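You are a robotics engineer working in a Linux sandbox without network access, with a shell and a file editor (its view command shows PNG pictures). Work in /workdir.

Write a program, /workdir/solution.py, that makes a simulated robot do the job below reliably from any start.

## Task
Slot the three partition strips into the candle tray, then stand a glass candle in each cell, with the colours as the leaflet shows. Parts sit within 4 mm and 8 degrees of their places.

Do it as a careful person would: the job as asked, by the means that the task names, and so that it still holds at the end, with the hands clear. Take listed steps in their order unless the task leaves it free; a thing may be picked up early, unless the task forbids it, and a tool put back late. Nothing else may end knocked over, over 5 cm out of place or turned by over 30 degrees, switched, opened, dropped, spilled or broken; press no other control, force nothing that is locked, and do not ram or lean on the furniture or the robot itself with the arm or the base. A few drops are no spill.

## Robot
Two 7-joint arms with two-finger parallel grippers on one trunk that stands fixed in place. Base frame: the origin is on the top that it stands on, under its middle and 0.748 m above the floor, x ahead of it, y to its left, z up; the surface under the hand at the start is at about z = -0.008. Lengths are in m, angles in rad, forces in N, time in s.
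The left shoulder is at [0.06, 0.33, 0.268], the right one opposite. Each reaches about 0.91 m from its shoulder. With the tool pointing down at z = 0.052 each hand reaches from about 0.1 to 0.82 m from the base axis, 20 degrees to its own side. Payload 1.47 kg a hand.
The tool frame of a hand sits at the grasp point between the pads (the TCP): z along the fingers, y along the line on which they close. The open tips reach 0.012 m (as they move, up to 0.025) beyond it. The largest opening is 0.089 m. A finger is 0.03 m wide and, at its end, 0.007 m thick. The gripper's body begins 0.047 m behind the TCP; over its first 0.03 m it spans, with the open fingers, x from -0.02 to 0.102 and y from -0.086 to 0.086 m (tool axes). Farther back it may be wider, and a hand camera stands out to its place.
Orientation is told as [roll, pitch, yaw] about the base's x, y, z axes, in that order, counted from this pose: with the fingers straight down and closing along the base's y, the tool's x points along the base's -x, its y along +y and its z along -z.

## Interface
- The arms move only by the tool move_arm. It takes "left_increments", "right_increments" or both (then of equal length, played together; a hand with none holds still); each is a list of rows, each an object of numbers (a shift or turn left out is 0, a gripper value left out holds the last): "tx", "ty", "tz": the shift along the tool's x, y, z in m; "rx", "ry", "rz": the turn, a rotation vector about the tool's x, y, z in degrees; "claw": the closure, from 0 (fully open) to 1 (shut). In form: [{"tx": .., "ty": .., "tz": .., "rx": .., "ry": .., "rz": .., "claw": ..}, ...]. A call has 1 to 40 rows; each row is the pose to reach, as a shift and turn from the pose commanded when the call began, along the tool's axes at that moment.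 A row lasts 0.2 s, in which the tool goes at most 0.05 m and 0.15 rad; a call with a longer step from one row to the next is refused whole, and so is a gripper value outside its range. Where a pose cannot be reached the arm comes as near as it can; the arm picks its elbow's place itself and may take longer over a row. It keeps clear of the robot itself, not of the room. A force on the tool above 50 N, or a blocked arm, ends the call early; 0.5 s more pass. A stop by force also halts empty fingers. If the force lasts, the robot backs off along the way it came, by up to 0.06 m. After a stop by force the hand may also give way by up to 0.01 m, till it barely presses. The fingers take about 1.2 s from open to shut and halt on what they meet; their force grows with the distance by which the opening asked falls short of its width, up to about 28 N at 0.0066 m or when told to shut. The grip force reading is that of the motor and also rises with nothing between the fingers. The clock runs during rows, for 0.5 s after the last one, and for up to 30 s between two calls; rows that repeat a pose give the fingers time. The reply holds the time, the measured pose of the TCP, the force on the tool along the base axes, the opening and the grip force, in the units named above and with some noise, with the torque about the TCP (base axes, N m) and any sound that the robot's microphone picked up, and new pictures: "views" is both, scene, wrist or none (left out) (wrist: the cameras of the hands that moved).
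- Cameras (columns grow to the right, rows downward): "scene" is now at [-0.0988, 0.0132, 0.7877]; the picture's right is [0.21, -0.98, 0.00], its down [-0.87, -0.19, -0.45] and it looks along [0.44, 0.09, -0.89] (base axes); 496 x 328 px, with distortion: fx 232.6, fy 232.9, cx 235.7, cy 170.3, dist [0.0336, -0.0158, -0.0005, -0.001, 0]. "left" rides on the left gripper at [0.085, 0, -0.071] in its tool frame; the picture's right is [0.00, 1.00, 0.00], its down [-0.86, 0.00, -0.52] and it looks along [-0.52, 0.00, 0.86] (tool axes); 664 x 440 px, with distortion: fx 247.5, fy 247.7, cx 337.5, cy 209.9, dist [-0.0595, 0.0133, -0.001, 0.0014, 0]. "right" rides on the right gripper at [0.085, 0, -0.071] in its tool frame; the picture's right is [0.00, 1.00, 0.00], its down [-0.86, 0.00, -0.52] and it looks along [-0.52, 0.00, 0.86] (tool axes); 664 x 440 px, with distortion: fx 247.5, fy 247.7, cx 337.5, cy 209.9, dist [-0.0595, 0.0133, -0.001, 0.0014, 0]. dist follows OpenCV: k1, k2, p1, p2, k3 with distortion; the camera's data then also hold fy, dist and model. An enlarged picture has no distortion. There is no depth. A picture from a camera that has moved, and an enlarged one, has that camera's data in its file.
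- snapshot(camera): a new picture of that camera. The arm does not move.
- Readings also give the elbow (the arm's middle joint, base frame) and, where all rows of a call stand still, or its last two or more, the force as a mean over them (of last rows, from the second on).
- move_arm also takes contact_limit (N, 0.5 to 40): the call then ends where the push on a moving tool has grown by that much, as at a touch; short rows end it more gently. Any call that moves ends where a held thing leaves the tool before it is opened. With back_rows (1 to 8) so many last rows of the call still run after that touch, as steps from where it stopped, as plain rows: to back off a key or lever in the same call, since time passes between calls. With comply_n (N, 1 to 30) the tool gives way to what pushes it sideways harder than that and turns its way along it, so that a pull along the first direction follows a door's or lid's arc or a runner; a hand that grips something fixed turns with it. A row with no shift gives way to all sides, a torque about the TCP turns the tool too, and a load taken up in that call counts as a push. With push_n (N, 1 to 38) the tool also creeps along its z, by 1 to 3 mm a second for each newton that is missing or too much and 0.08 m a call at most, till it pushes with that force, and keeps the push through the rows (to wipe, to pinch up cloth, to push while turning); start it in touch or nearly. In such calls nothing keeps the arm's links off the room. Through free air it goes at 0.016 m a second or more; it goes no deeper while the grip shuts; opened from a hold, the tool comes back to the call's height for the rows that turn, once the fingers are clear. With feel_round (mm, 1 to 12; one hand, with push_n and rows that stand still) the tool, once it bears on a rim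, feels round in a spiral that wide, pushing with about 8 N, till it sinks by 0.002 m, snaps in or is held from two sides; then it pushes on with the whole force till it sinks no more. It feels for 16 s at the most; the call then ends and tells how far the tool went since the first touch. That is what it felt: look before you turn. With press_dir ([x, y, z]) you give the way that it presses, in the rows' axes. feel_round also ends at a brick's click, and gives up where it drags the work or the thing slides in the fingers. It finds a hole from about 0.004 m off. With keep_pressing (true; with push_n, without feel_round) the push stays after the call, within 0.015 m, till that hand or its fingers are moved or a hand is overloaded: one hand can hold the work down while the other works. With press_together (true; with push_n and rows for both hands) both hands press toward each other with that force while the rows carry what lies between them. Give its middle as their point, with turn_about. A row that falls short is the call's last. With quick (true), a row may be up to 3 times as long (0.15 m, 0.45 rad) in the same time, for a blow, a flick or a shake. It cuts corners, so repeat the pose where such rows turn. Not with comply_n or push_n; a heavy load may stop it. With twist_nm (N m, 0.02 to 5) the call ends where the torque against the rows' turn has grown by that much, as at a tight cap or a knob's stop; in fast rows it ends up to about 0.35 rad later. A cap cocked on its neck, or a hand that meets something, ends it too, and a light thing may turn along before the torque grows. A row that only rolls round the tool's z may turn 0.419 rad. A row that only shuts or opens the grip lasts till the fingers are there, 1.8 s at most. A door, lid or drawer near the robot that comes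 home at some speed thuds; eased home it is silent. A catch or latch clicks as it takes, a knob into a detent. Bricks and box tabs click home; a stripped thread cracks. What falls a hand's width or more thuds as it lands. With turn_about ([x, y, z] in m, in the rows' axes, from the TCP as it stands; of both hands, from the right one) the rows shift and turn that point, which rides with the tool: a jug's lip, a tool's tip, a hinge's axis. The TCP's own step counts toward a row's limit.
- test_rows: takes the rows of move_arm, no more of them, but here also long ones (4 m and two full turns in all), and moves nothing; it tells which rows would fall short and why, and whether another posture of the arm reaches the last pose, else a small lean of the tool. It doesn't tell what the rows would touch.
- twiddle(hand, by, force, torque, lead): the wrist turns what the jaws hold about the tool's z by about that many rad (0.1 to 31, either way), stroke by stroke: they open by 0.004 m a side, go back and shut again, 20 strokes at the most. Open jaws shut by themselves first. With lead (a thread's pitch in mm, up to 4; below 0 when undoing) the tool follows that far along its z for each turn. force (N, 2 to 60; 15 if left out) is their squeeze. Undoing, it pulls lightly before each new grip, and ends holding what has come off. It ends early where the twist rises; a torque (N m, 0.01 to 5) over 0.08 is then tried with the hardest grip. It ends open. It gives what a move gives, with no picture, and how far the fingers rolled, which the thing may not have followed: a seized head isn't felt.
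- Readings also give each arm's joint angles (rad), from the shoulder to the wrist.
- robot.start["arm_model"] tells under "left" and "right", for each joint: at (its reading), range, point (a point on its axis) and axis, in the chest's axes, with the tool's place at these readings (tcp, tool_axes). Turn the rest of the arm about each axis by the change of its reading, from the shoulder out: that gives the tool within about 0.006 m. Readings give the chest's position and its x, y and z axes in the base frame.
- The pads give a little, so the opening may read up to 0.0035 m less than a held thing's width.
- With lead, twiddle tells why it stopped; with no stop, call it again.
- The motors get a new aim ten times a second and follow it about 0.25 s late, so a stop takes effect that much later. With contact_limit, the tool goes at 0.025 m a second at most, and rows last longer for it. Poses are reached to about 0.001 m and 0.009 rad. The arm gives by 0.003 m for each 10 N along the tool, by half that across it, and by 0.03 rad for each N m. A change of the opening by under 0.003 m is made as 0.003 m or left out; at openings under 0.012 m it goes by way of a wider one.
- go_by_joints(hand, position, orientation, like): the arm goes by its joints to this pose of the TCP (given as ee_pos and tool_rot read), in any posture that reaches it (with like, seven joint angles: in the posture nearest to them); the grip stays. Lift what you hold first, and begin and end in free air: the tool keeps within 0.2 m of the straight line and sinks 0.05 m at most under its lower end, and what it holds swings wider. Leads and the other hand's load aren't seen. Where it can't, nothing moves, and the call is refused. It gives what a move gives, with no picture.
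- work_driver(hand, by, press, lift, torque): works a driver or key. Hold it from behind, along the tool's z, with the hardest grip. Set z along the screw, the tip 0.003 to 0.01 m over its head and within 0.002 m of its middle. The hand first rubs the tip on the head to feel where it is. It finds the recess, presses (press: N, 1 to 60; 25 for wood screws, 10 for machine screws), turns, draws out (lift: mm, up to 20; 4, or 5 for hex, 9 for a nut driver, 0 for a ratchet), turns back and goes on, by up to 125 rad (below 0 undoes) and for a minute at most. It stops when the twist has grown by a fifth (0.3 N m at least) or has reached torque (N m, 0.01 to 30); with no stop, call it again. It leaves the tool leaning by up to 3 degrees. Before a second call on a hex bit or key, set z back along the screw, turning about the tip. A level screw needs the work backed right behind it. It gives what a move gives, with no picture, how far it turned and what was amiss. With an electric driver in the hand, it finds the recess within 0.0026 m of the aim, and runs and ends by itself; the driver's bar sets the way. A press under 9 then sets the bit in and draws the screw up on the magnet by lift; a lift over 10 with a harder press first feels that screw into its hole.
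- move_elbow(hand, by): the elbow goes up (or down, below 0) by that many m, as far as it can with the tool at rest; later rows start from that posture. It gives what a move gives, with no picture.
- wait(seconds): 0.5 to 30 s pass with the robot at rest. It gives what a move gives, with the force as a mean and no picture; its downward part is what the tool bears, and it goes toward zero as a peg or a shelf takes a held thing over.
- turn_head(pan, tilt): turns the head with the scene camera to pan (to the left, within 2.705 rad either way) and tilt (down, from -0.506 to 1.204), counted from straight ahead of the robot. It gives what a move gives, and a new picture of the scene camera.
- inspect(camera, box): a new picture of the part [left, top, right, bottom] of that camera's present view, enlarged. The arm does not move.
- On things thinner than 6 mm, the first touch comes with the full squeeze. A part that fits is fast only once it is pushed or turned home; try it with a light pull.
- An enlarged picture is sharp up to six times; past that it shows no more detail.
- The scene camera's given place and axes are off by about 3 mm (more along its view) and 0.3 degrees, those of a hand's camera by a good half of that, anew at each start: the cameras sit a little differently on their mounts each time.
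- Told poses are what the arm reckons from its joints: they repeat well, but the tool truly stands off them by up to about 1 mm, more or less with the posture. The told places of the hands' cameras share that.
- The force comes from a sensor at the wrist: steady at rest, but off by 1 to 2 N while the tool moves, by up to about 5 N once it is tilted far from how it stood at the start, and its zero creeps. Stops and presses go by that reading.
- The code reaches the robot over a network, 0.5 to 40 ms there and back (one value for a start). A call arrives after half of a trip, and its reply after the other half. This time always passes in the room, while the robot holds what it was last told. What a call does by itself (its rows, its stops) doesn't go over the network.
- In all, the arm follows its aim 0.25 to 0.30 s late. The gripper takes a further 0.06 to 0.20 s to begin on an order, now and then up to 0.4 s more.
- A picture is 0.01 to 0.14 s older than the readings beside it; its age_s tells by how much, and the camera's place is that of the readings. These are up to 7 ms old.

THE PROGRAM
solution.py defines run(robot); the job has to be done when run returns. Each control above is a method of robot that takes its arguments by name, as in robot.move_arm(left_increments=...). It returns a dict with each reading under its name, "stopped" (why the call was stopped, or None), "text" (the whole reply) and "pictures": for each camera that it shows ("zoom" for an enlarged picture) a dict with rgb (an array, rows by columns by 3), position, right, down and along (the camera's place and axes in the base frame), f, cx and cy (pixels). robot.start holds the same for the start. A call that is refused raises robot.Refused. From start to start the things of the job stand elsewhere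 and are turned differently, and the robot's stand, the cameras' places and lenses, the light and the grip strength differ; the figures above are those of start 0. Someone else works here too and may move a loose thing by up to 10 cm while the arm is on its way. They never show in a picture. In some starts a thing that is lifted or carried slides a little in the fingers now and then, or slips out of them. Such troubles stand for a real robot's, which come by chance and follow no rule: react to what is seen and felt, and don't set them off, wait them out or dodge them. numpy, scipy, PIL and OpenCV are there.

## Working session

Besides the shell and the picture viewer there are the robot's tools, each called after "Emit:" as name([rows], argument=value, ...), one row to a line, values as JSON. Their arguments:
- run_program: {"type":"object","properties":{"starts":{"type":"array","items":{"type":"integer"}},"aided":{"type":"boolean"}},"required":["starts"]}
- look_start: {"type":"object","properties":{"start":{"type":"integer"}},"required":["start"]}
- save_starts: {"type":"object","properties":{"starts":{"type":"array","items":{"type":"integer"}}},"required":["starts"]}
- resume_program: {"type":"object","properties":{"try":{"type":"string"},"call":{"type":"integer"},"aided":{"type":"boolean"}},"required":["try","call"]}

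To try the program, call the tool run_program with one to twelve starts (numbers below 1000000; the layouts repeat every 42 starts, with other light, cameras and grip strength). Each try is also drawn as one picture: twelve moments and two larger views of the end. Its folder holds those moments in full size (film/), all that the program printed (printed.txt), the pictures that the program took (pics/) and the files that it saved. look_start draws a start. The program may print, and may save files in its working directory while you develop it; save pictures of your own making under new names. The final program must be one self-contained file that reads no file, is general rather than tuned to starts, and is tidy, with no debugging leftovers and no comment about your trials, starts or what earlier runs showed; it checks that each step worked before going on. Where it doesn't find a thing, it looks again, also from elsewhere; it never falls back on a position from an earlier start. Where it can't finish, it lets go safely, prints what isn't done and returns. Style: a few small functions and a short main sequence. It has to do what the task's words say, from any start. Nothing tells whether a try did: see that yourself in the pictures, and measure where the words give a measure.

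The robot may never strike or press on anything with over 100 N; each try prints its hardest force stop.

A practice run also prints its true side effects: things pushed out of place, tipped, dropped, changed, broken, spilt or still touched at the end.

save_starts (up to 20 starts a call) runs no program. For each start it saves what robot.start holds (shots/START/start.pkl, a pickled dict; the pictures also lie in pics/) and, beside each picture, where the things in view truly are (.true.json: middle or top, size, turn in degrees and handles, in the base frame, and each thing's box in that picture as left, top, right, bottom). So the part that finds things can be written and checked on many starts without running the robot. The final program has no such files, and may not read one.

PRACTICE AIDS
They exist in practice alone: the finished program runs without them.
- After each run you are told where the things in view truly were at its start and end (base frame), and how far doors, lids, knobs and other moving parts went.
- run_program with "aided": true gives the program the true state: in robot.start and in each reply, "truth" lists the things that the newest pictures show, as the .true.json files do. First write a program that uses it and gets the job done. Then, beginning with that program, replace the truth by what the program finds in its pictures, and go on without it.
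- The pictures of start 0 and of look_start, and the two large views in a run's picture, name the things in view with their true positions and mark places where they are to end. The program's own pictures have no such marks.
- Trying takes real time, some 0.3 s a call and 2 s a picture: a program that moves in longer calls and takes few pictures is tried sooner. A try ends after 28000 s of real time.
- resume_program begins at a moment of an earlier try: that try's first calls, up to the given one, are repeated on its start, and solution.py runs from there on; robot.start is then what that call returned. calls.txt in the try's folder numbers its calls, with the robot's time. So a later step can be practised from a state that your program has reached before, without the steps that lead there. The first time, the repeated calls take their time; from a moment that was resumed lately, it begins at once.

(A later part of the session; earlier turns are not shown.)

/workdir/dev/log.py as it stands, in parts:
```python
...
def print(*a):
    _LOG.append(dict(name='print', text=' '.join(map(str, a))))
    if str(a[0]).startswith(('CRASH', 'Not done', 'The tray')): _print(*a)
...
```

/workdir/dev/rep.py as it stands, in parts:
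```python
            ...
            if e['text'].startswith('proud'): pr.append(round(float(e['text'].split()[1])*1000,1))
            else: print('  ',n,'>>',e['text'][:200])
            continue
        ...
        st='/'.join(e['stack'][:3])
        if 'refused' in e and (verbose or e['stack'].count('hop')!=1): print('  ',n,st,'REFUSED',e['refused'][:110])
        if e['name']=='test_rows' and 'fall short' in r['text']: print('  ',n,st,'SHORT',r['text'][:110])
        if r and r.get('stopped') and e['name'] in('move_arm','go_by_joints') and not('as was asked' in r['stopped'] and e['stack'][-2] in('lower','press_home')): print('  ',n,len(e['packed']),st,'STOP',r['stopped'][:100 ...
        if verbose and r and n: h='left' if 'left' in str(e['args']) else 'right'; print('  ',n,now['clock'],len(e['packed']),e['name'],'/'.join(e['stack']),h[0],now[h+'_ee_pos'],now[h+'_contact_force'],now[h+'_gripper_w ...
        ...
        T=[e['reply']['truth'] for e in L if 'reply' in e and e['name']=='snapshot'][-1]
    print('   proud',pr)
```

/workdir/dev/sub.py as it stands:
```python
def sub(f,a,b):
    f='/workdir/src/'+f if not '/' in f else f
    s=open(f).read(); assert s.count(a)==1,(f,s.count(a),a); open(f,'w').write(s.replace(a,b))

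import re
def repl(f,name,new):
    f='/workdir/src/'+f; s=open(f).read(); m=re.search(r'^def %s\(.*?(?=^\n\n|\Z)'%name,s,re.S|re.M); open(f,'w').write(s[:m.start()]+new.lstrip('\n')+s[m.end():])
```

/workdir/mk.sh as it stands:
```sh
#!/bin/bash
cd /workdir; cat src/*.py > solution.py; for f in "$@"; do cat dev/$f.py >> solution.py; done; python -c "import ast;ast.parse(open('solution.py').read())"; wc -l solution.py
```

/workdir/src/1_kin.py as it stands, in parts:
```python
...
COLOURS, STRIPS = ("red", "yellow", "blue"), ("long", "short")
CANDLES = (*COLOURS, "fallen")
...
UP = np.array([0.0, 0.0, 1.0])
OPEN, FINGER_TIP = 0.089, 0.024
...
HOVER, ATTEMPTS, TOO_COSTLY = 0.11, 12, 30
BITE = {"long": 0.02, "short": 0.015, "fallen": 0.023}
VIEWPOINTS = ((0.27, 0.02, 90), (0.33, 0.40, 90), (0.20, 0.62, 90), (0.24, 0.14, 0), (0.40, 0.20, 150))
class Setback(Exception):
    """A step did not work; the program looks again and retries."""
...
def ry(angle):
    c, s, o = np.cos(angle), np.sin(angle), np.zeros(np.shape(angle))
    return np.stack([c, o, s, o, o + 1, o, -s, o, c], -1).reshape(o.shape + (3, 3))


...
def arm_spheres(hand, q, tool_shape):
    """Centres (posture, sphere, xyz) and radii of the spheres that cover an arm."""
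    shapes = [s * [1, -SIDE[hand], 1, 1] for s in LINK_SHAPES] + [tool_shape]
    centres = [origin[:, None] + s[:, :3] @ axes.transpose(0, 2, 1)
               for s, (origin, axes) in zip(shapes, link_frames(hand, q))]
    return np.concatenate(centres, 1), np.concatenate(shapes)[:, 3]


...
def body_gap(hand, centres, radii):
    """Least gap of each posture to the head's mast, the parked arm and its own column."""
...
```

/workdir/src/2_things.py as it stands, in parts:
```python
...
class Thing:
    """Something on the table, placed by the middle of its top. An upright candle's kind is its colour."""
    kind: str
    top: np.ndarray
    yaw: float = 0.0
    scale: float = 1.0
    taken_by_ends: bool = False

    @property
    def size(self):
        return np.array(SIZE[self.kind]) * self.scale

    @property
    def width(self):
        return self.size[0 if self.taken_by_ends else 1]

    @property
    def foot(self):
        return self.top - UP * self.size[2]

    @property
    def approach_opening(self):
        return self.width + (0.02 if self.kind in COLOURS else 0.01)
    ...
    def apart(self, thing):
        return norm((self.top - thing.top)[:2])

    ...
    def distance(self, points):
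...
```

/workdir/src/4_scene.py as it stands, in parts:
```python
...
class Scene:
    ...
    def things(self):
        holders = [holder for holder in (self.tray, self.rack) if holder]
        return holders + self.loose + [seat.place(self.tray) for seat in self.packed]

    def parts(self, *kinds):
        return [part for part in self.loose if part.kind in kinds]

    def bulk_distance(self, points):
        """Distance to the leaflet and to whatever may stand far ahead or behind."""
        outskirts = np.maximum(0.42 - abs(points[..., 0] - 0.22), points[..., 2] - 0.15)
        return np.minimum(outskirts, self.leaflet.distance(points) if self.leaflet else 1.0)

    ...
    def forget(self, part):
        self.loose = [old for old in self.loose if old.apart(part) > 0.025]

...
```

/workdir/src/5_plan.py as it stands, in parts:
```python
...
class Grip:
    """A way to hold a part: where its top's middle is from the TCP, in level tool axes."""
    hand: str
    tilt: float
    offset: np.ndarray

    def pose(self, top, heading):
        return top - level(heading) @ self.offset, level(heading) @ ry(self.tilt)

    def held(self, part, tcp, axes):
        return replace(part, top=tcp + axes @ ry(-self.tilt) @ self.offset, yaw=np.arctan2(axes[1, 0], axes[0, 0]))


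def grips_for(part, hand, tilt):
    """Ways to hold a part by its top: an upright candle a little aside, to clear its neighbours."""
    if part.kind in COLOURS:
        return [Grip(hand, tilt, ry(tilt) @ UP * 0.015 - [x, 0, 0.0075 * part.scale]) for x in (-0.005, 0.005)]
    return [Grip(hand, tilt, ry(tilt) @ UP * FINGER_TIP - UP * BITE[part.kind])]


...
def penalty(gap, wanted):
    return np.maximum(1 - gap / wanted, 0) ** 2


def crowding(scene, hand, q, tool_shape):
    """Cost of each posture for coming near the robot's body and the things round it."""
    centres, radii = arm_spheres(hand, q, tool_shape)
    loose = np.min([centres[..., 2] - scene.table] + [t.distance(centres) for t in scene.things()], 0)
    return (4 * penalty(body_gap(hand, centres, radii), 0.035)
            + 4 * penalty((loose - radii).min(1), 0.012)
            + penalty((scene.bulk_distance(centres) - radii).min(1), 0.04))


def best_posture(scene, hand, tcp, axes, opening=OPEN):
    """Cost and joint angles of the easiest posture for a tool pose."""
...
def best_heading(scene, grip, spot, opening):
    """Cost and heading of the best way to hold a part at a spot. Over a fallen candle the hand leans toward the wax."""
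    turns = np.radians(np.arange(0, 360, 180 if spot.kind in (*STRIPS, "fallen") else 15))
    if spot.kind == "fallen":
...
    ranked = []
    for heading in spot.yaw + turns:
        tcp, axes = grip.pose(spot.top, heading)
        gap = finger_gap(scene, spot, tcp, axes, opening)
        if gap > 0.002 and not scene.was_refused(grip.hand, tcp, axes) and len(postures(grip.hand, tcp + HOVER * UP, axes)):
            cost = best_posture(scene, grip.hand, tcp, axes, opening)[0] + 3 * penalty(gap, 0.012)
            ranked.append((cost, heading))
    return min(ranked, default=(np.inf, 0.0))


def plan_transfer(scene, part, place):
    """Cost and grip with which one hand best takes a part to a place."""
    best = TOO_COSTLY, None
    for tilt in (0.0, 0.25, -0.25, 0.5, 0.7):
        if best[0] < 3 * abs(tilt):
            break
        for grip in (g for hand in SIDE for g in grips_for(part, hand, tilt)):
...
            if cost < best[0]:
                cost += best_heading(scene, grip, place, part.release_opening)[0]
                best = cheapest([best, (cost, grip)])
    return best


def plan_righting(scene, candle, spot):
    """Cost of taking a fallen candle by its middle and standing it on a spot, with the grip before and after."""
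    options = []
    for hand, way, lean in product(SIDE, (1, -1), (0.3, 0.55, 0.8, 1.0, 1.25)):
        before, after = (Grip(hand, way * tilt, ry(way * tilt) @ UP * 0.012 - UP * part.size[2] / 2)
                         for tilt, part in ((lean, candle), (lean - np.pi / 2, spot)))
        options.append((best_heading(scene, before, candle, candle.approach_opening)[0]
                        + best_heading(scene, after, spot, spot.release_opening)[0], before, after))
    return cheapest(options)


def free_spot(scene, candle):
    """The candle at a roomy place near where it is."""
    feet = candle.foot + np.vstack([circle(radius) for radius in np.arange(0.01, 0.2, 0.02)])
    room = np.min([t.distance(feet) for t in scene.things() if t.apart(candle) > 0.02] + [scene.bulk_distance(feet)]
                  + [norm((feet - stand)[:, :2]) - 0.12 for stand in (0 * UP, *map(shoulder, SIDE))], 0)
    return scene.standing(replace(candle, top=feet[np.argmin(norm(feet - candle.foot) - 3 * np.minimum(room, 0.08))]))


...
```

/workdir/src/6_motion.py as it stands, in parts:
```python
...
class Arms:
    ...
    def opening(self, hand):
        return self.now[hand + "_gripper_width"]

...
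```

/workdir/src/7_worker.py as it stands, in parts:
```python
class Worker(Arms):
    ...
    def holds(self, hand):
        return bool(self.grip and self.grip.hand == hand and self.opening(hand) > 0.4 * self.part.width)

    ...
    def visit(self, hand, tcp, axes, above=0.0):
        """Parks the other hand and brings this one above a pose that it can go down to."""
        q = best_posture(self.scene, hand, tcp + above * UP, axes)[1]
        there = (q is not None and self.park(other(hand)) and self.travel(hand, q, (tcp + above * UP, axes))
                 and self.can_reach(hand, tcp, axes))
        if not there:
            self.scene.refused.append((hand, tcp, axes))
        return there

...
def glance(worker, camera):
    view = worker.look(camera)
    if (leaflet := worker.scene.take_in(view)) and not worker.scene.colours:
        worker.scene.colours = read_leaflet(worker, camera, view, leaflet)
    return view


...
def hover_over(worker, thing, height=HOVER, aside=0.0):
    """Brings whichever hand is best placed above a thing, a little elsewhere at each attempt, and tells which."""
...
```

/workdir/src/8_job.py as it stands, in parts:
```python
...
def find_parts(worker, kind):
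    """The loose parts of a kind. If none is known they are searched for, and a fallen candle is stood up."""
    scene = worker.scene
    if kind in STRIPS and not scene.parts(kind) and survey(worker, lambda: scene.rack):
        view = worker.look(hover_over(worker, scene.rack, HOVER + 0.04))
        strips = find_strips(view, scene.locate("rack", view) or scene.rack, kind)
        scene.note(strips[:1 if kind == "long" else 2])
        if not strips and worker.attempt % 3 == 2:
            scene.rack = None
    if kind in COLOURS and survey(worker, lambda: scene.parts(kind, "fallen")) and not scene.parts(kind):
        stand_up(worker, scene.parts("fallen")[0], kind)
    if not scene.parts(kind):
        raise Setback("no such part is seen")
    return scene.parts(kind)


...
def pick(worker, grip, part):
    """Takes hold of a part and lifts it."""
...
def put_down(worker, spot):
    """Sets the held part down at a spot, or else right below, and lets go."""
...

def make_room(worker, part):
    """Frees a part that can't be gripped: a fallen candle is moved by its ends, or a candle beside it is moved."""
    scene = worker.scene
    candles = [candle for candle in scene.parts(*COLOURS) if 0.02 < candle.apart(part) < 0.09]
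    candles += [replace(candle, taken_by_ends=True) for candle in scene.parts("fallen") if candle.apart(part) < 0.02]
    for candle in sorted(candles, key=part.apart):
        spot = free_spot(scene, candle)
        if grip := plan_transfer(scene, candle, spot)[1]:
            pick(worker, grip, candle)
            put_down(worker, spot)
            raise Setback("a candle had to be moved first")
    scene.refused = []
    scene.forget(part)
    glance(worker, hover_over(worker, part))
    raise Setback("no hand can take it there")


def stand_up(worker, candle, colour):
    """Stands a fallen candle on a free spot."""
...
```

```bash
cd /workdir && python - <<'E'
import sys,re; sys.path.insert(0,'dev')
from sub import *
sub('1_kin.py','BITE = {"long": 0.02, "short": 0.015, "fallen": 0.023}','BITE = {"long": 0.02, "short": 0.015}')
repl('5_plan.py','grips_for','''
def middle_grip(candle, hand, tilt):
    return Grip(hand, tilt, ry(tilt) @ UP * 0.012 - UP * candle.size[2] / 2)


def grips_for(part, hand, tilt):
    """Ways to hold a part. An upright candle is held by its rim and a little aside, to clear its neighbours."""
    if part.kind in COLOURS:
        return [Grip(hand, tilt, ry(tilt) @ UP * 0.015 - [x, 0, 0.0075 * part.scale]) for x in (-0.005, 0.005)]
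    if part.kind in STRIPS:
        return [Grip(hand, tilt, ry(tilt) @ UP * FINGER_TIP - UP * BITE[part.kind])]
    return [middle_grip(part, hand, tilt)]
''')
sub('5_plan.py','''        before, after = (Grip(hand, way * tilt, ry(way * tilt) @ UP * 0.012 - UP * part.size[2] / 2)
                         for tilt, part in ((lean, candle), (lean - np.pi / 2, spot)))
''','''        before, after = middle_grip(candle, hand, way * lean), middle_grip(spot, hand, way * (lean - np.pi / 2))
''')
repl('5_plan.py','crowding','''
def crowding(scene, hand, q, tool_shape):
    """Cost of each posture for coming near the robot's body and the things round it."""
    centres, radii = arm_spheres(hand, q, tool_shape)
    distances = [centres[..., 2] - scene.table] + [t.distance(centres) - 0.01 * (t is scene.leaflet) for t in scene.things()]
    to_body, to_things = body_gap(hand, centres, radii), (np.min(distances, 0) - radii).min(1)
    return (4 * penalty(to_body, 0.03) + 4 * penalty(to_things, 0.012)
            + penalty((scene.bulk_distance(centres) - radii).min(1), 0.04)
            + TOO_COSTLY * ((to_body < -0.005) | (to_things < 0)))
''')
sub('4_scene.py','''        holders = [holder for holder in (self.tray, self.rack) if holder]
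        return holders + self.loose +''','''        return [t for t in (self.tray, self.rack, self.leaflet, *self.loose) if t] +''')
sub('5_plan.py','''    ranked = []
''','''    ranked, scene = [], copy(scene)
    scene.forget(spot)
''')
sub('5_plan.py','(0.0, 0.25, -0.25, 0.5, 0.7)','(0.0, 0.25, -0.25, 0.5, 0.7, 1.0)')
sub('7_worker.py','''        return bool(self.grip and self.grip.hand == hand and self.opening(hand) > 0.4 * self.part.width)''',
'''        return bool(self.grip and self.grip.hand == hand and "left the tool" not in str(self.now.get("stopped"))
                    and self.opening(hand) > max(0.4 * self.part.width, self.part.width - 0.007))''')
sub('7_worker.py','''        q = best_posture(self.scene, hand, tcp + above * UP, axes)[1]
        there = (q is not None and''','''        cost, q = best_posture(self.scene, hand, tcp + above * UP, axes)
        there = (cost < TOO_COSTLY and''')
repl('8_job.py','make_room','''
def make_room(worker, part):
    """Frees a part that can't be handled where it is, by moving it or a candle beside it to a free spot."""
    scene = worker.scene
    candles = scene.parts(*CANDLES) + [replace(candle, taken_by_ends=True) for candle in scene.parts("fallen")]
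    for candle in sorted(candles, key=part.apart):
        spot = free_spot(scene, candle)
        if candle.apart(part) < 0.09 and (grip := plan_transfer(scene, candle, spot)[1]):
            pick(worker, grip, candle)
            put_down(worker, spot)
            raise Setback("a candle had to be moved first")
    scene.refused = []
    scene.forget(part)
    glance(worker, hover_over(worker, part))
    raise Setback("no hand can take it there")
''')
E
grep -n "tilt" src/5_plan.py | head -20; sed -n '/^def place/,/^def is_seated/p' src/8_job.py
```

```text
9:    tilt: float
13:        return top - level(heading) @ self.offset, level(heading) @ ry(self.tilt)
16:        return replace(part, top=tcp + axes @ ry(-self.tilt) @ self.offset, yaw=np.arctan2(axes[1, 0], axes[0, 0]))
19:def middle_grip(candle, hand, tilt):
20:    return Grip(hand, tilt, ry(tilt) @ UP * 0.012 - UP * candle.size[2] / 2)
23:def grips_for(part, hand, tilt):
26:        return [Grip(hand, tilt, ry(tilt) @ UP * 0.015 - [x, 0, 0.0075 * part.scale]) for x in (-0.005, 0.005)]
28:        return [Grip(hand, tilt, ry(tilt) @ UP * FINGER_TIP - UP * BITE[part.kind])]
29:    return [middle_grip(part, hand, tilt)]
75:        turns = turns + np.pi / 2 if spot.taken_by_ends else turns[grip.tilt * np.cos(turns) <= 0]
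90:    for tilt in (0.0, 0.25, -0.25, 0.5, 0.7, 1.0):
91:        if best[0] < 3 * abs(tilt):
93:        for grip in (g for hand in SIDE for g in grips_for(part, hand, tilt)):
94:            cost = 3 * abs(tilt) + best_heading(scene, grip, part, part.approach_opening)[0]
def place(worker, seat):
    """Puts the held part into its seat; a short strip as far as the fingers clear the long one."""
    def spot_at(tray):
        spot = seat.place(tray)
        return replace(spot, top=spot.top + (seat.kind == "short") * BITE["short"] * UP)

    _, tcp, axes = approach(worker, worker.grip, worker.scene.tray, spot_at, worker.part.release_opening,
                            {"long": 0.05, "short": 0.042}.get(seat.kind, 0.057))
    if not lower(worker, tcp, axes):
        raise Setback("it doesn't go in")
    let_go(worker)


def is_seated(worker, seat, hand):
```

```bash
cd /workdir && python - <<'E'
import sys,re; sys.path.insert(0,'dev')
from sub import *
sub('5_plan.py','UP * BITE[part.kind])]','UP * (BITE[part.kind] - 0.005 * abs(tilt)))]')
sub('5_plan.py','''in level tool axes."""
    hand: str
    tilt: float
    offset: np.ndarray
''','''in level tool axes."""
    hand: str
    tilt: float
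    offset: np.ndarray
    only_turns: tuple = ()
''')
sub('5_plan.py',''' Over a fallen candle the hand leans toward the wax."""
    turns = np.radians(np.arange(0, 360, 180 if spot.kind in (*STRIPS, "fallen") else 15))
    if spot.kind == "fallen":
        turns = turns + np.pi / 2 if spot.taken_by_ends else turns[grip.tilt * np.cos(turns) <= 0]
''','''"""
''')
sub('5_plan.py','spot.yaw + turns:','spot.yaw + np.radians(grip.only_turns or spot.turns):')
sub('5_plan.py','''        before, after = middle_grip(candle, hand, way * lean), middle_grip(spot, hand, way * (lean - np.pi / 2))
''','''        before = replace(middle_grip(candle, hand, way * lean), only_turns=(90 + 90 * way,))
        after = middle_grip(spot, hand, way * (lean - np.pi / 2))
''')
sub('5_plan.py','''"""Cost of taking a fallen candle by its middle and standing it on a spot, with the grip before and after."""''','''"""Cost of taking a fallen candle, leaning over its wax, and standing it on a spot; the grip before and after."""''')
sub('2_things.py','''    @property
    def approach_opening''','''    @property
    def turns(self):
        """The headings of a hand that can take it, in degrees from its yaw."""
        return (90, 270) if self.taken_by_ends else range(0, 360, 180 if self.kind in (*STRIPS, "fallen") else 15)

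    @property
    def approach_opening''')
sub('8_job.py','''lambda: scene.parts(kind, "fallen")) and not scene.parts(kind):
        stand_up(worker, scene.parts("fallen")[0], kind)
''','''lambda: scene.parts(kind, "fallen")):
        for candle in scene.parts("fallen"):
            if not scene.parts(kind):
                stand_up(worker, candle, kind)
''')
E
./mk.sh x2 log; sed -i 's/^    if aided:\n//' dev/rep.py; python - <<'E'
s=open('/workdir/dev/rep.py').read()
s=s.replace("            else: print('  ',n,'>>',e['text'][:200])","            elif e['text'].startswith('caught'): pr.append('c%d'%n)\n            elif 'not in the fingers' not in e['text'] and 'is packed' not in e['text']: print('  ',n,'>>',e['text'][:200].replace('Trying again: ',''))")
s=s.replace("r['stopped'][:100]","('SLIP' if 'left the tool' in r['stopped'] else r['stopped'][:100])").replace("e['refused'][:110]","e['refused'][:21]").replace("r['text'][:110]","r['text'][-60:]")
s=s.replace("print('   proud',pr)","print('   proud',*pr)")
open('/workdir/dev/rep.py','w').write(s)
E
```

```text
1324 solution.py
```

Emit:
run_program(starts=[21,23,26,27,28,29], aided=true)

```text
start 21: the program ran to its end; ended at 1393 s after 842 calls; force stops 0; side effects: none; picture: runs/020_start21/film.png
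truly, at the start (base frame, m): candle tray middle [0.234, -0.03, 0.012], turned -12.0 degrees; long partition strip middle [0.294, 0.172, 0.022], turned -84.0 degrees; short partition strip middle [0.21, 0.162, 0.022], turned -84.0 degrees; short partition strip middle [0.252, 0.167, 0.022], turned -84.0 degrees; glass candle middle [0.45, -0.206, 0.028], turned -41.0 degrees; glass candle middle [0.541, -0.308, 0.028], turned -85.0 degrees; glass candle middle [0.21, -0.196, 0.028], turned -35.0 degrees; glass candle middle [0.313, -0.174, 0.028], turned -59.0 degrees; glass candle middle [0.413, -0.119, 0.028], turned -26.0 degrees; glass candle middle [0.431, 0.031, 0.028], turned -116.0 degrees; leaflet middle [0.611, 0.033, 0.13], turned -87.0 degrees; partition strip carton middle [0.772, -0.514, 0.06], turned -80.0 degrees
truly, at the end (base frame, m): candle tray middle [0.236, -0.029, 0.012], turned -12.0 degrees; long partition strip middle [0.236, -0.029, 0.02], turned -12.0 degrees; short partition strip middle [0.264, -0.035, 0.02], turned -101.0 degrees; short partition strip middle [0.207, -0.023, 0.02], turned -102.0 degrees; glass candle middle [0.286, -0.07, 0.032], turned 71.0 degrees; glass candle middle [0.23, -0.059, 0.032], turned -156.0 degrees; glass candle middle [0.177, -0.166, 0.017], turned -12.0 degrees; glass candle middle [0.172, -0.046, 0.032], turned -11.0 degrees; glass candle middle [0.241, -0.002, 0.032], turned 164.0 degrees; glass candle middle [0.434, -0.054, 0.028], turned 116.0 degrees; partition strip carton middle [0.772, -0.514, 0.06], turned -80.0 degrees
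Not done: blue candle at (-1, -0.5), red candle at (1, -0.5)
colours yrbybr table -0.0077 scale 1.0448 real 1289 cpu 81

start 23: the program ran to its end; ended at 905 s after 556 calls; force stops 0; side effects: none; picture: runs/020_start23/film.png
truly, at the start (base frame, m): candle tray middle [0.224, -0.053, 0.017], turned 96.0 degrees; long partition strip middle [0.269, 0.231, 0.027], turned -83.0 degrees; short partition strip middle [0.194, 0.222, 0.027], turned -83.0 degrees; short partition strip middle [0.231, 0.226, 0.027], turned -83.0 degrees; glass candle middle [0.468, -0.265, 0.031], turned 137.0 degrees; glass candle middle [0.439, -0.028, 0.031], turned -153.0 degrees; glass candle middle [0.301, -0.243, 0.031], turned 163.0 degrees; glass candle middle [0.155, 0.082, 0.031], turned -99.0 degrees; glass candle middle [0.236, -0.296, 0.031], turned -74.0 degrees; glass candle middle [0.348, -0.354, 0.031], turned 29.0 degrees; leaflet middle [0.586, 0.073, 0.135], turned -82.0 degrees; partition strip carton middle [0.756, -0.451, 0.067], turned -79.0 degrees
truly, at the end (base frame, m): candle tray middle [0.224, -0.053, 0.017], turned 96.0 degrees; long partition strip middle [0.224, -0.053, 0.025], turned -84.0 degrees; short partition strip middle [0.221, -0.027, 0.025], turned 6.0 degrees; short partition strip middle [0.226, -0.079, 0.025], turned -174.0 degrees; glass candle middle [0.203, -0.107, 0.035], turned 99.0 degrees; glass candle middle [0.199, -0.055, 0.035], turned -163.0 degrees; glass candle middle [0.194, -0.004, 0.035], turned -177.0 degrees; glass candle middle [0.254, -0.101, 0.035], turned -24.0 degrees; glass candle middle [0.25, -0.05, 0.035], turned -23.0 degrees; glass candle middle [0.245, 0.003, 0.035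], turned -36.0 degrees; partition strip carton middle [0.756, -0.451, 0.067], turned -79.0 degrees
The tray is packed.
colours yrbybr table -0.0008 scale 0.9299 real 873 cpu 54

start 26: the program ran to its end; ended at 1297 s after 801 calls; force stops 0; side effects: none; picture: runs/020_start26/film.png
truly, at the start (base frame, m): candle tray middle [0.331, -0.149, 0.018], turned -77.0 degrees; long partition strip middle [0.276, 0.078, 0.028], turned -88.0 degrees; short partition strip middle [0.194, 0.076, 0.028], turned -88.0 degrees; short partition strip middle [0.235, 0.077, 0.028], turned -88.0 degrees; glass candle middle [0.206, -0.552, 0.033], turned -126.0 degrees; glass candle middle [0.102, -0.044, 0.033], turned 14.0 degrees; glass candle middle [0.277, -0.427, 0.033], turned 140.0 degrees; glass candle middle [0.158, -0.232, 0.033], turned 145.0 degrees; glass candle middle [0.057, -0.497, 0.033], turned 54.0 degrees; glass candle middle [0.361, 0.004, 0.033], turned -68.0 degrees; leaflet middle [0.565, -0.081, 0.126], turned -84.0 degrees
truly, at the end (base frame, m): candle tray middle [0.331, -0.149, 0.018], turned -77.0 degrees; long partition strip middle [0.331, -0.15, 0.026], turned -77.0 degrees; short partition strip middle [0.337, -0.176, 0.026], turned -167.0 degrees; short partition strip middle [0.325, -0.122, 0.026], turned -167.0 degrees; glass candle middle [0.176, -0.514, 0.022], turned -149.0 degrees; glass candle middle [0.359, -0.143, 0.037], turned 29.0 degrees; glass candle middle [0.292, -0.1, 0.037], turned -118.0 degrees; glass candle middle [0.371, -0.197, 0.037], turned 125.0 degrees; glass candle middle [0.304, -0.155, 0.037], turned -126.0 degrees; glass candle middle [0.316, -0.21, 0.037], turned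 114.0 degrees; partition strip carton middle [0.701, -0.642, 0.072], turned -84.0 degrees
Not done: red candle at (1, -0.5)
colours yrbybr table -0.0015 scale 1.0113 real 1235 cpu 72

start 27: the program ran to its end; ended at 1216 s after 804 calls; force stops 0; side effects: none; picture: runs/020_start27/film.png
truly, at the start (base frame, m): candle tray middle [0.323, 0.065, 0.015], turned -127.0 degrees; long partition strip middle [0.328, 0.296, 0.024], turned -94.0 degrees; short partition strip middle [0.253, 0.301, 0.024], turned -94.0 degrees; short partition strip middle [0.291, 0.299, 0.024], turned -94.0 degrees; glass candle middle [0.05, -0.093, 0.029], turned -16.0 degrees; glass candle middle [0.162, 0.216, 0.029], turned 125.0 degrees; glass candle middle [0.284, -0.098, 0.029], turned -156.0 degrees; glass candle middle [0.319, -0.316, 0.029], turned -32.0 degrees; glass candle middle [0.147, 0.049, 0.029], turned 142.0 degrees; glass candle middle [0.222, -0.294, 0.029], turned 172.0 degrees; leaflet middle [0.598, 0.063, 0.137], turned -89.0 degrees
truly, at the end (base frame, m): candle tray middle [0.323, 0.066, 0.015], turned -127.0 degrees; long partition strip middle [0.324, 0.066, 0.022], turned 53.0 degrees; short partition strip middle [0.308, 0.046, 0.022], turned -37.0 degrees; short partition strip middle [0.339, 0.086, 0.022], turned -37.0 degrees; glass candle middle [0.376, 0.091, 0.033], turned -4.0 degrees; glass candle middle [0.303, 0.081, 0.033], turned 177.0 degrees; glass candle middle [0.335, 0.123, 0.033], turned -164.0 degrees; glass candle middle [0.314, 0.01, 0.033], turned 96.0 degrees; glass candle middle [0.345, 0.051, 0.033], turned -11.0 degrees; glass candle middle [0.272, 0.039, 0.033], turned 151.0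 degrees; partition strip carton middle [0.678, -0.465, 0.064], turned -90.0 degrees
The tray is packed.
colours yrbybr table -0.0025 scale 0.9232 real 1086 cpu 67

start 28: the program ran to its end; ended at 1437 s after 837 calls; force stops 0; side effects: none; picture: runs/020_start28/film.png
truly, at the start (base frame, m): candle tray middle [0.201, -0.01, 0.01], turned -125.0 degrees; long partition strip middle [0.316, 0.22, 0.02], turned -96.0 degrees; short partition strip middle [0.237, 0.229, 0.02], turned -96.0 degrees; short partition strip middle [0.277, 0.224, 0.02], turned -96.0 degrees; glass candle middle [0.034, -0.135, 0.025], turned 90.0 degrees; glass candle middle [0.227, -0.214, 0.025], turned 63.0 degrees; glass candle middle [0.246, -0.391, 0.025], turned 161.0 degrees; glass candle middle [0.313, -0.193, 0.025], turned 130.0 degrees; glass candle middle [0.104, -0.173, 0.025], turned 15.0 degrees; glass candle middle [0.361, 0.018, 0.025], turned -167.0 degrees; leaflet middle [0.557, -0.05, 0.123], turned -83.0 degrees; partition strip carton middle [0.633, -0.555, 0.061], turned -92.0 degrees
truly, at the end (base frame, m): candle tray middle [0.202, -0.009, 0.01], turned -125.0 degrees; long partition strip middle [0.202, -0.009, 0.018], turned -125.0 degrees; short partition strip middle [0.186, -0.032, 0.018], turned -35.0 degrees; short partition strip middle [0.217, 0.013, 0.018], turned -35.0 degrees; glass candle middle [0.149, -0.037, 0.029], turned -95.0 degrees; glass candle middle [0.179, 0.006, 0.029], turned 88.0 degrees; glass candle middle [0.211, 0.051, 0.029], turned -84.0 degrees; glass candle middle [0.366, -0.249, 0.025], turned 103.0 degrees; glass candle middle [0.122, -0.148, 0.014], turned -16.0 degrees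; glass candle middle [0.384, 0.126, 0.025], turned -78.0 degrees; partition strip carton middle [0.633, -0.555, 0.061], turned -92.0 degrees
Not done: yellow candle at (0, -0.5), blue candle at (-1, -0.5), red candle at (1, -0.5)
colours yrbybr table -0.0092 scale 0.9905 real 1289 cpu 60

start 29: the program ran to its end; ended at 564 s after 384 calls; force stops 0; side effects: none; picture: runs/020_start29/film.png
truly, at the start (base frame, m): candle tray middle [0.263, -0.057, 0.019], turned -92.0 degrees; long partition strip middle [0.293, 0.216, 0.029], turned -86.0 degrees; short partition strip middle [0.213, 0.21, 0.029], turned -86.0 degrees; short partition strip middle [0.253, 0.213, 0.029], turned -86.0 degrees; glass candle middle [0.258, -0.271, 0.034], turned 123.0 degrees; glass candle middle [0.116, -0.133, 0.034], turned -41.0 degrees; glass candle middle [0.438, -0.211, 0.034], turned -94.0 degrees; glass candle middle [0.43, -0.089, 0.034], turned 151.0 degrees; glass candle middle [0.106, -0.048, 0.034], turned 34.0 degrees; glass candle middle [0.389, 0.005, 0.034], turned -27.0 degrees; leaflet middle [0.605, -0.041, 0.13], turned -91.0 degrees
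truly, at the end (base frame, m): candle tray middle [0.263, -0.06, 0.019], turned -92.0 degrees; long partition strip middle [0.263, -0.06, 0.027], turned -92.0 degrees; short partition strip middle [0.265, -0.033, 0.027], turned 178.0 degrees; short partition strip middle [0.262, -0.088, 0.027], turned 178.0 degrees; glass candle middle [0.233, -0.115, 0.038], turned 91.0 degrees; glass candle middle [0.116, -0.206, 0.024], turned 1.0 degrees; glass candle middle [0.237, -0.003, 0.038], turned -96.0 degrees; glass candle middle [0.477, -0.151, 0.024], turned 28.0 degrees; glass candle middle [0.235, -0.059, 0.038], turned -28.0 degrees; glass candle middle [0.39, 0.081, 0.034], turned 109.0 degrees; partition strip carton middle [0.743, -0.49, 0.072], turned -82.0 degrees
Not done: yellow candle at (0, -0.5), blue candle at (-1, -0.5), red candle at (1, -0.5)
colours yrbybr table 0.0004 scale 1.0035 real 550 cpu 46
```

```bash
cd /workdir && python dev/rep.py 21 23 26 27 28 29 | cut -c1-150 | head -100
```

```text
== 21 calls 842 dscale -0.10% dtable 0.3
   93 held short tilt 0.0 [-1.   0.  -6.6] 0
   118 >> yellow candle at (0, 0.5) the yellow candle isn't seen where it was
   130 >> DEV dropped yellow [ 0.467 -0.065  0.064]
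   174 >> DEV dropped red [0.435 0.03  0.064]
   194 4 pick/pick/shift STOP SLIP [0.4549, -0.2055, 0.1334]
   207 4 pick/pick/shift STOP SLIP [0.4555, -0.2053, 0.1813]
   216 >> red candle at (-1, 0.5) no hand can take it there
   278 5 pick/pick/shift STOP SLIP [0.2105, -0.2011, 0.1331]
   294 >> DEV dropped blue [ 0.208 -0.195  0.064]
   357 >> yellow candle at (0, -0.5) a candle had to be moved first
   361 >> yellow candle at (0, -0.5) the fallen candle isn't seen where it was
   396 >> yellow candle at (0, -0.5) a candle had to be moved first
   457 >> blue candle at (-1, -0.5) the fallen candle isn't seen where it was
   488 >> blue candle at (-1, -0.5) no such part is seen
   523 >> blue candle at (-1, -0.5) a candle had to be moved first
   558 >> blue candle at (-1, -0.5) a candle had to be moved first
   593 >> blue candle at (-1, -0.5) a candle had to be moved first
   628 >> blue candle at (-1, -0.5) a candle had to be moved first
   662 >> blue candle at (-1, -0.5) a candle had to be moved first
   697 >> blue candle at (-1, -0.5) a candle had to be moved first
   732 >> blue candle at (-1, -0.5) a candle had to be moved first
   767 >> blue candle at (-1, -0.5) a candle had to be moved first
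   802 >> blue candle at (-1, -0.5) a candle had to be moved first
   837 >> blue candle at (-1, -0.5) a candle had to be moved first
   842 >> Not done: blue candle at (-1, -0.5), red candle at (1, -0.5)
   proud 0.0 0.2 c97 -0.2 c352
== 23 calls 556 dscale -0.08% dtable 0.0
   141 >> DEV dropped yellow [ 0.437 -0.023  0.063]
   174 >> red candle at (-1, 0.5) the red candle isn't seen where it was
   186 >> DEV dropped red [ 0.349 -0.353  0.063]
   223 >> DEV dropped blue [0.154 0.083 0.063]
   304 >> blue candle at (-1, -0.5) a candle had to be moved first
   325 >> blue candle at (-1, -0.5) a candle had to be moved first
   409 >> red candle at (1, -0.5) a candle had to be moved first
   415 find_parts/stand_up/pick SHORT d 0.0 rad; another posture of the arm reaches the last pose)
   415 >> red candle at (1, -0.5) the right hand doesn't get to the fallen candle
   436 >> red candle at (1, -0.5) a candle had to be moved first
   456 >> red candle at (1, -0.5) a candle had to be moved first
   463 find_parts/stand_up/pick REFUSED it found no way there
   465 find_parts/stand_up/pick REFUSED it found no way there
   465 >> red candle at (1, -0.5) the right hand doesn't get to the fallen candle
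   478 8 find_parts/stand_up/make_room STOP SLIP [0.3165, -0.3541, 0.1056]
   502 >> red candle at (1, -0.5) a candle had to be moved first
   proud c57 0.4 0.5 c115 c119 0.4
== 26 calls 801 dscale -0.10% dtable 0.2
   108 1 pick/pick/shift STOP SLIP [0.2347, 0.0792, 0.1322]
   127 held short tilt 0.0 [-1.9  0.2 -0.5] 0
   203 >> DEV dropped yellow [ 0.102 -0.041  0.068]
   231 held yellow tilt -0.25 [-0.1  0.7 -6.2] 1
   253 4 pick/pick/shift STOP SLIP [0.358, 0.0073, 0.1846]
   275 >> DEV dropped red [ 0.206 -0.556  0.068]
   310 >> red candle at (-1, 0.5) the red candle isn't seen where it was
   371 >> DEV dropped blue [ 0.161 -0.232  0.068]
   441 7 find_parts/stand_up/make_room STOP SLIP [0.2141, -0.2521, 0.1064]
   472 >> blue candle at (-1, -0.5) a candle had to be moved first
   486 >> blue candle at (-1, -0.5) the red candle isn't seen where it was
   513 >> blue candle at (-1, -0.5) a candle had to be moved first
   566 pick/pick/approach REFUSED it found no way there
   568 pick/pick/approach REFUSED it found no way there
   570 pick/pick/approach SHORT d 0.0 rad; no clear posture reaches the last pose from here)
   577 pick/pick/approach REFUSED it found no way there
   578 pick/pick/approach REFUSED it found no way there
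   578 >> red candle at (1, -0.5) the left hand doesn't get to the red candle
   588 >> red candle at (1, -0.5) the red candle isn't seen where it was
   616 >> red candle at (1, -0.5) a candle had to be moved first
   636 >> red candle at (1, -0.5) a candle had to be moved first
   656 >> red candle at (1, -0.5) a candle had to be moved first
   676 >> red candle at (1, -0.5) a candle had to be moved first
   696 >> red candle at (1, -0.5) a candle had to be moved first
   716 >> red candle at (1, -0.5) a candle had to be moved first
   736 >> red candle at (1, -0.5) a candle had to be moved first
   756 >> red candle at (1, -0.5) a candle had to be moved first
   776 >> red candle at (1, -0.5) a candle had to be moved first
   796 >> red candle at (1, -0.5) a candle had to be moved first
   801 >> Not done: red candle at (1, -0.5)
   proud 0.4 0.5 0.5
== 27 calls 804 dscale -0.12% dtable 0.2
   148 >> DEV dropped yellow [0.148 0.053 0.061]
   165 held yellow tilt 0.0 [-1.3  1.  -3.9] 1
   191 >> DEV dropped red [ 0.052 -0.089  0.061]
   235 >> DEV dropped blue [ 0.284 -0.1    0.061]
   269 >> yellow candle at (0, -0.5) the fallen candle isn't seen where it was
   309 >> yellow candle at (0, -0.5) a candle had to be moved first
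   346 >> yellow candle at (0, -0.5) no such part is seen
   457 >> yellow candle at (0, -0.5) the fallen candle isn't seen where it was
   568 >> yellow candle at (0, -0.5) the fallen candle isn't seen where it was
   707 >> yellow candle at (0, -0.5) a candle had to be moved first
   proud -0.3 0.0 0.1
== 28 calls 837 dscale 0.12% dtable -0.2
   192 >> DEV dropped yellow [ 0.103 -0.169  0.058]
   237 >> DEV dropped red [0.36  0.018 0.058]
   287 >> DEV dropped blue [ 0.311 -0.196  0.058]
   401 >> yellow candle at (0, -0.5) a candle had to be moved first
   458 >> yellow candle at (0, -0.5) a candle had to be moved first
   497 >> yellow candle at (0, -0.5) a candle had to be moved first
   534 >> yellow candle at (0, -0.5) a candle had to be moved first
   573 >> yellow candle at (0, -0.5) a candle had to be moved first
   609 >> yellow candle at (0, -0.5) a candle had to be moved first
   649 >> yellow candle at (0, -0.5) a candle had to be moved first
```

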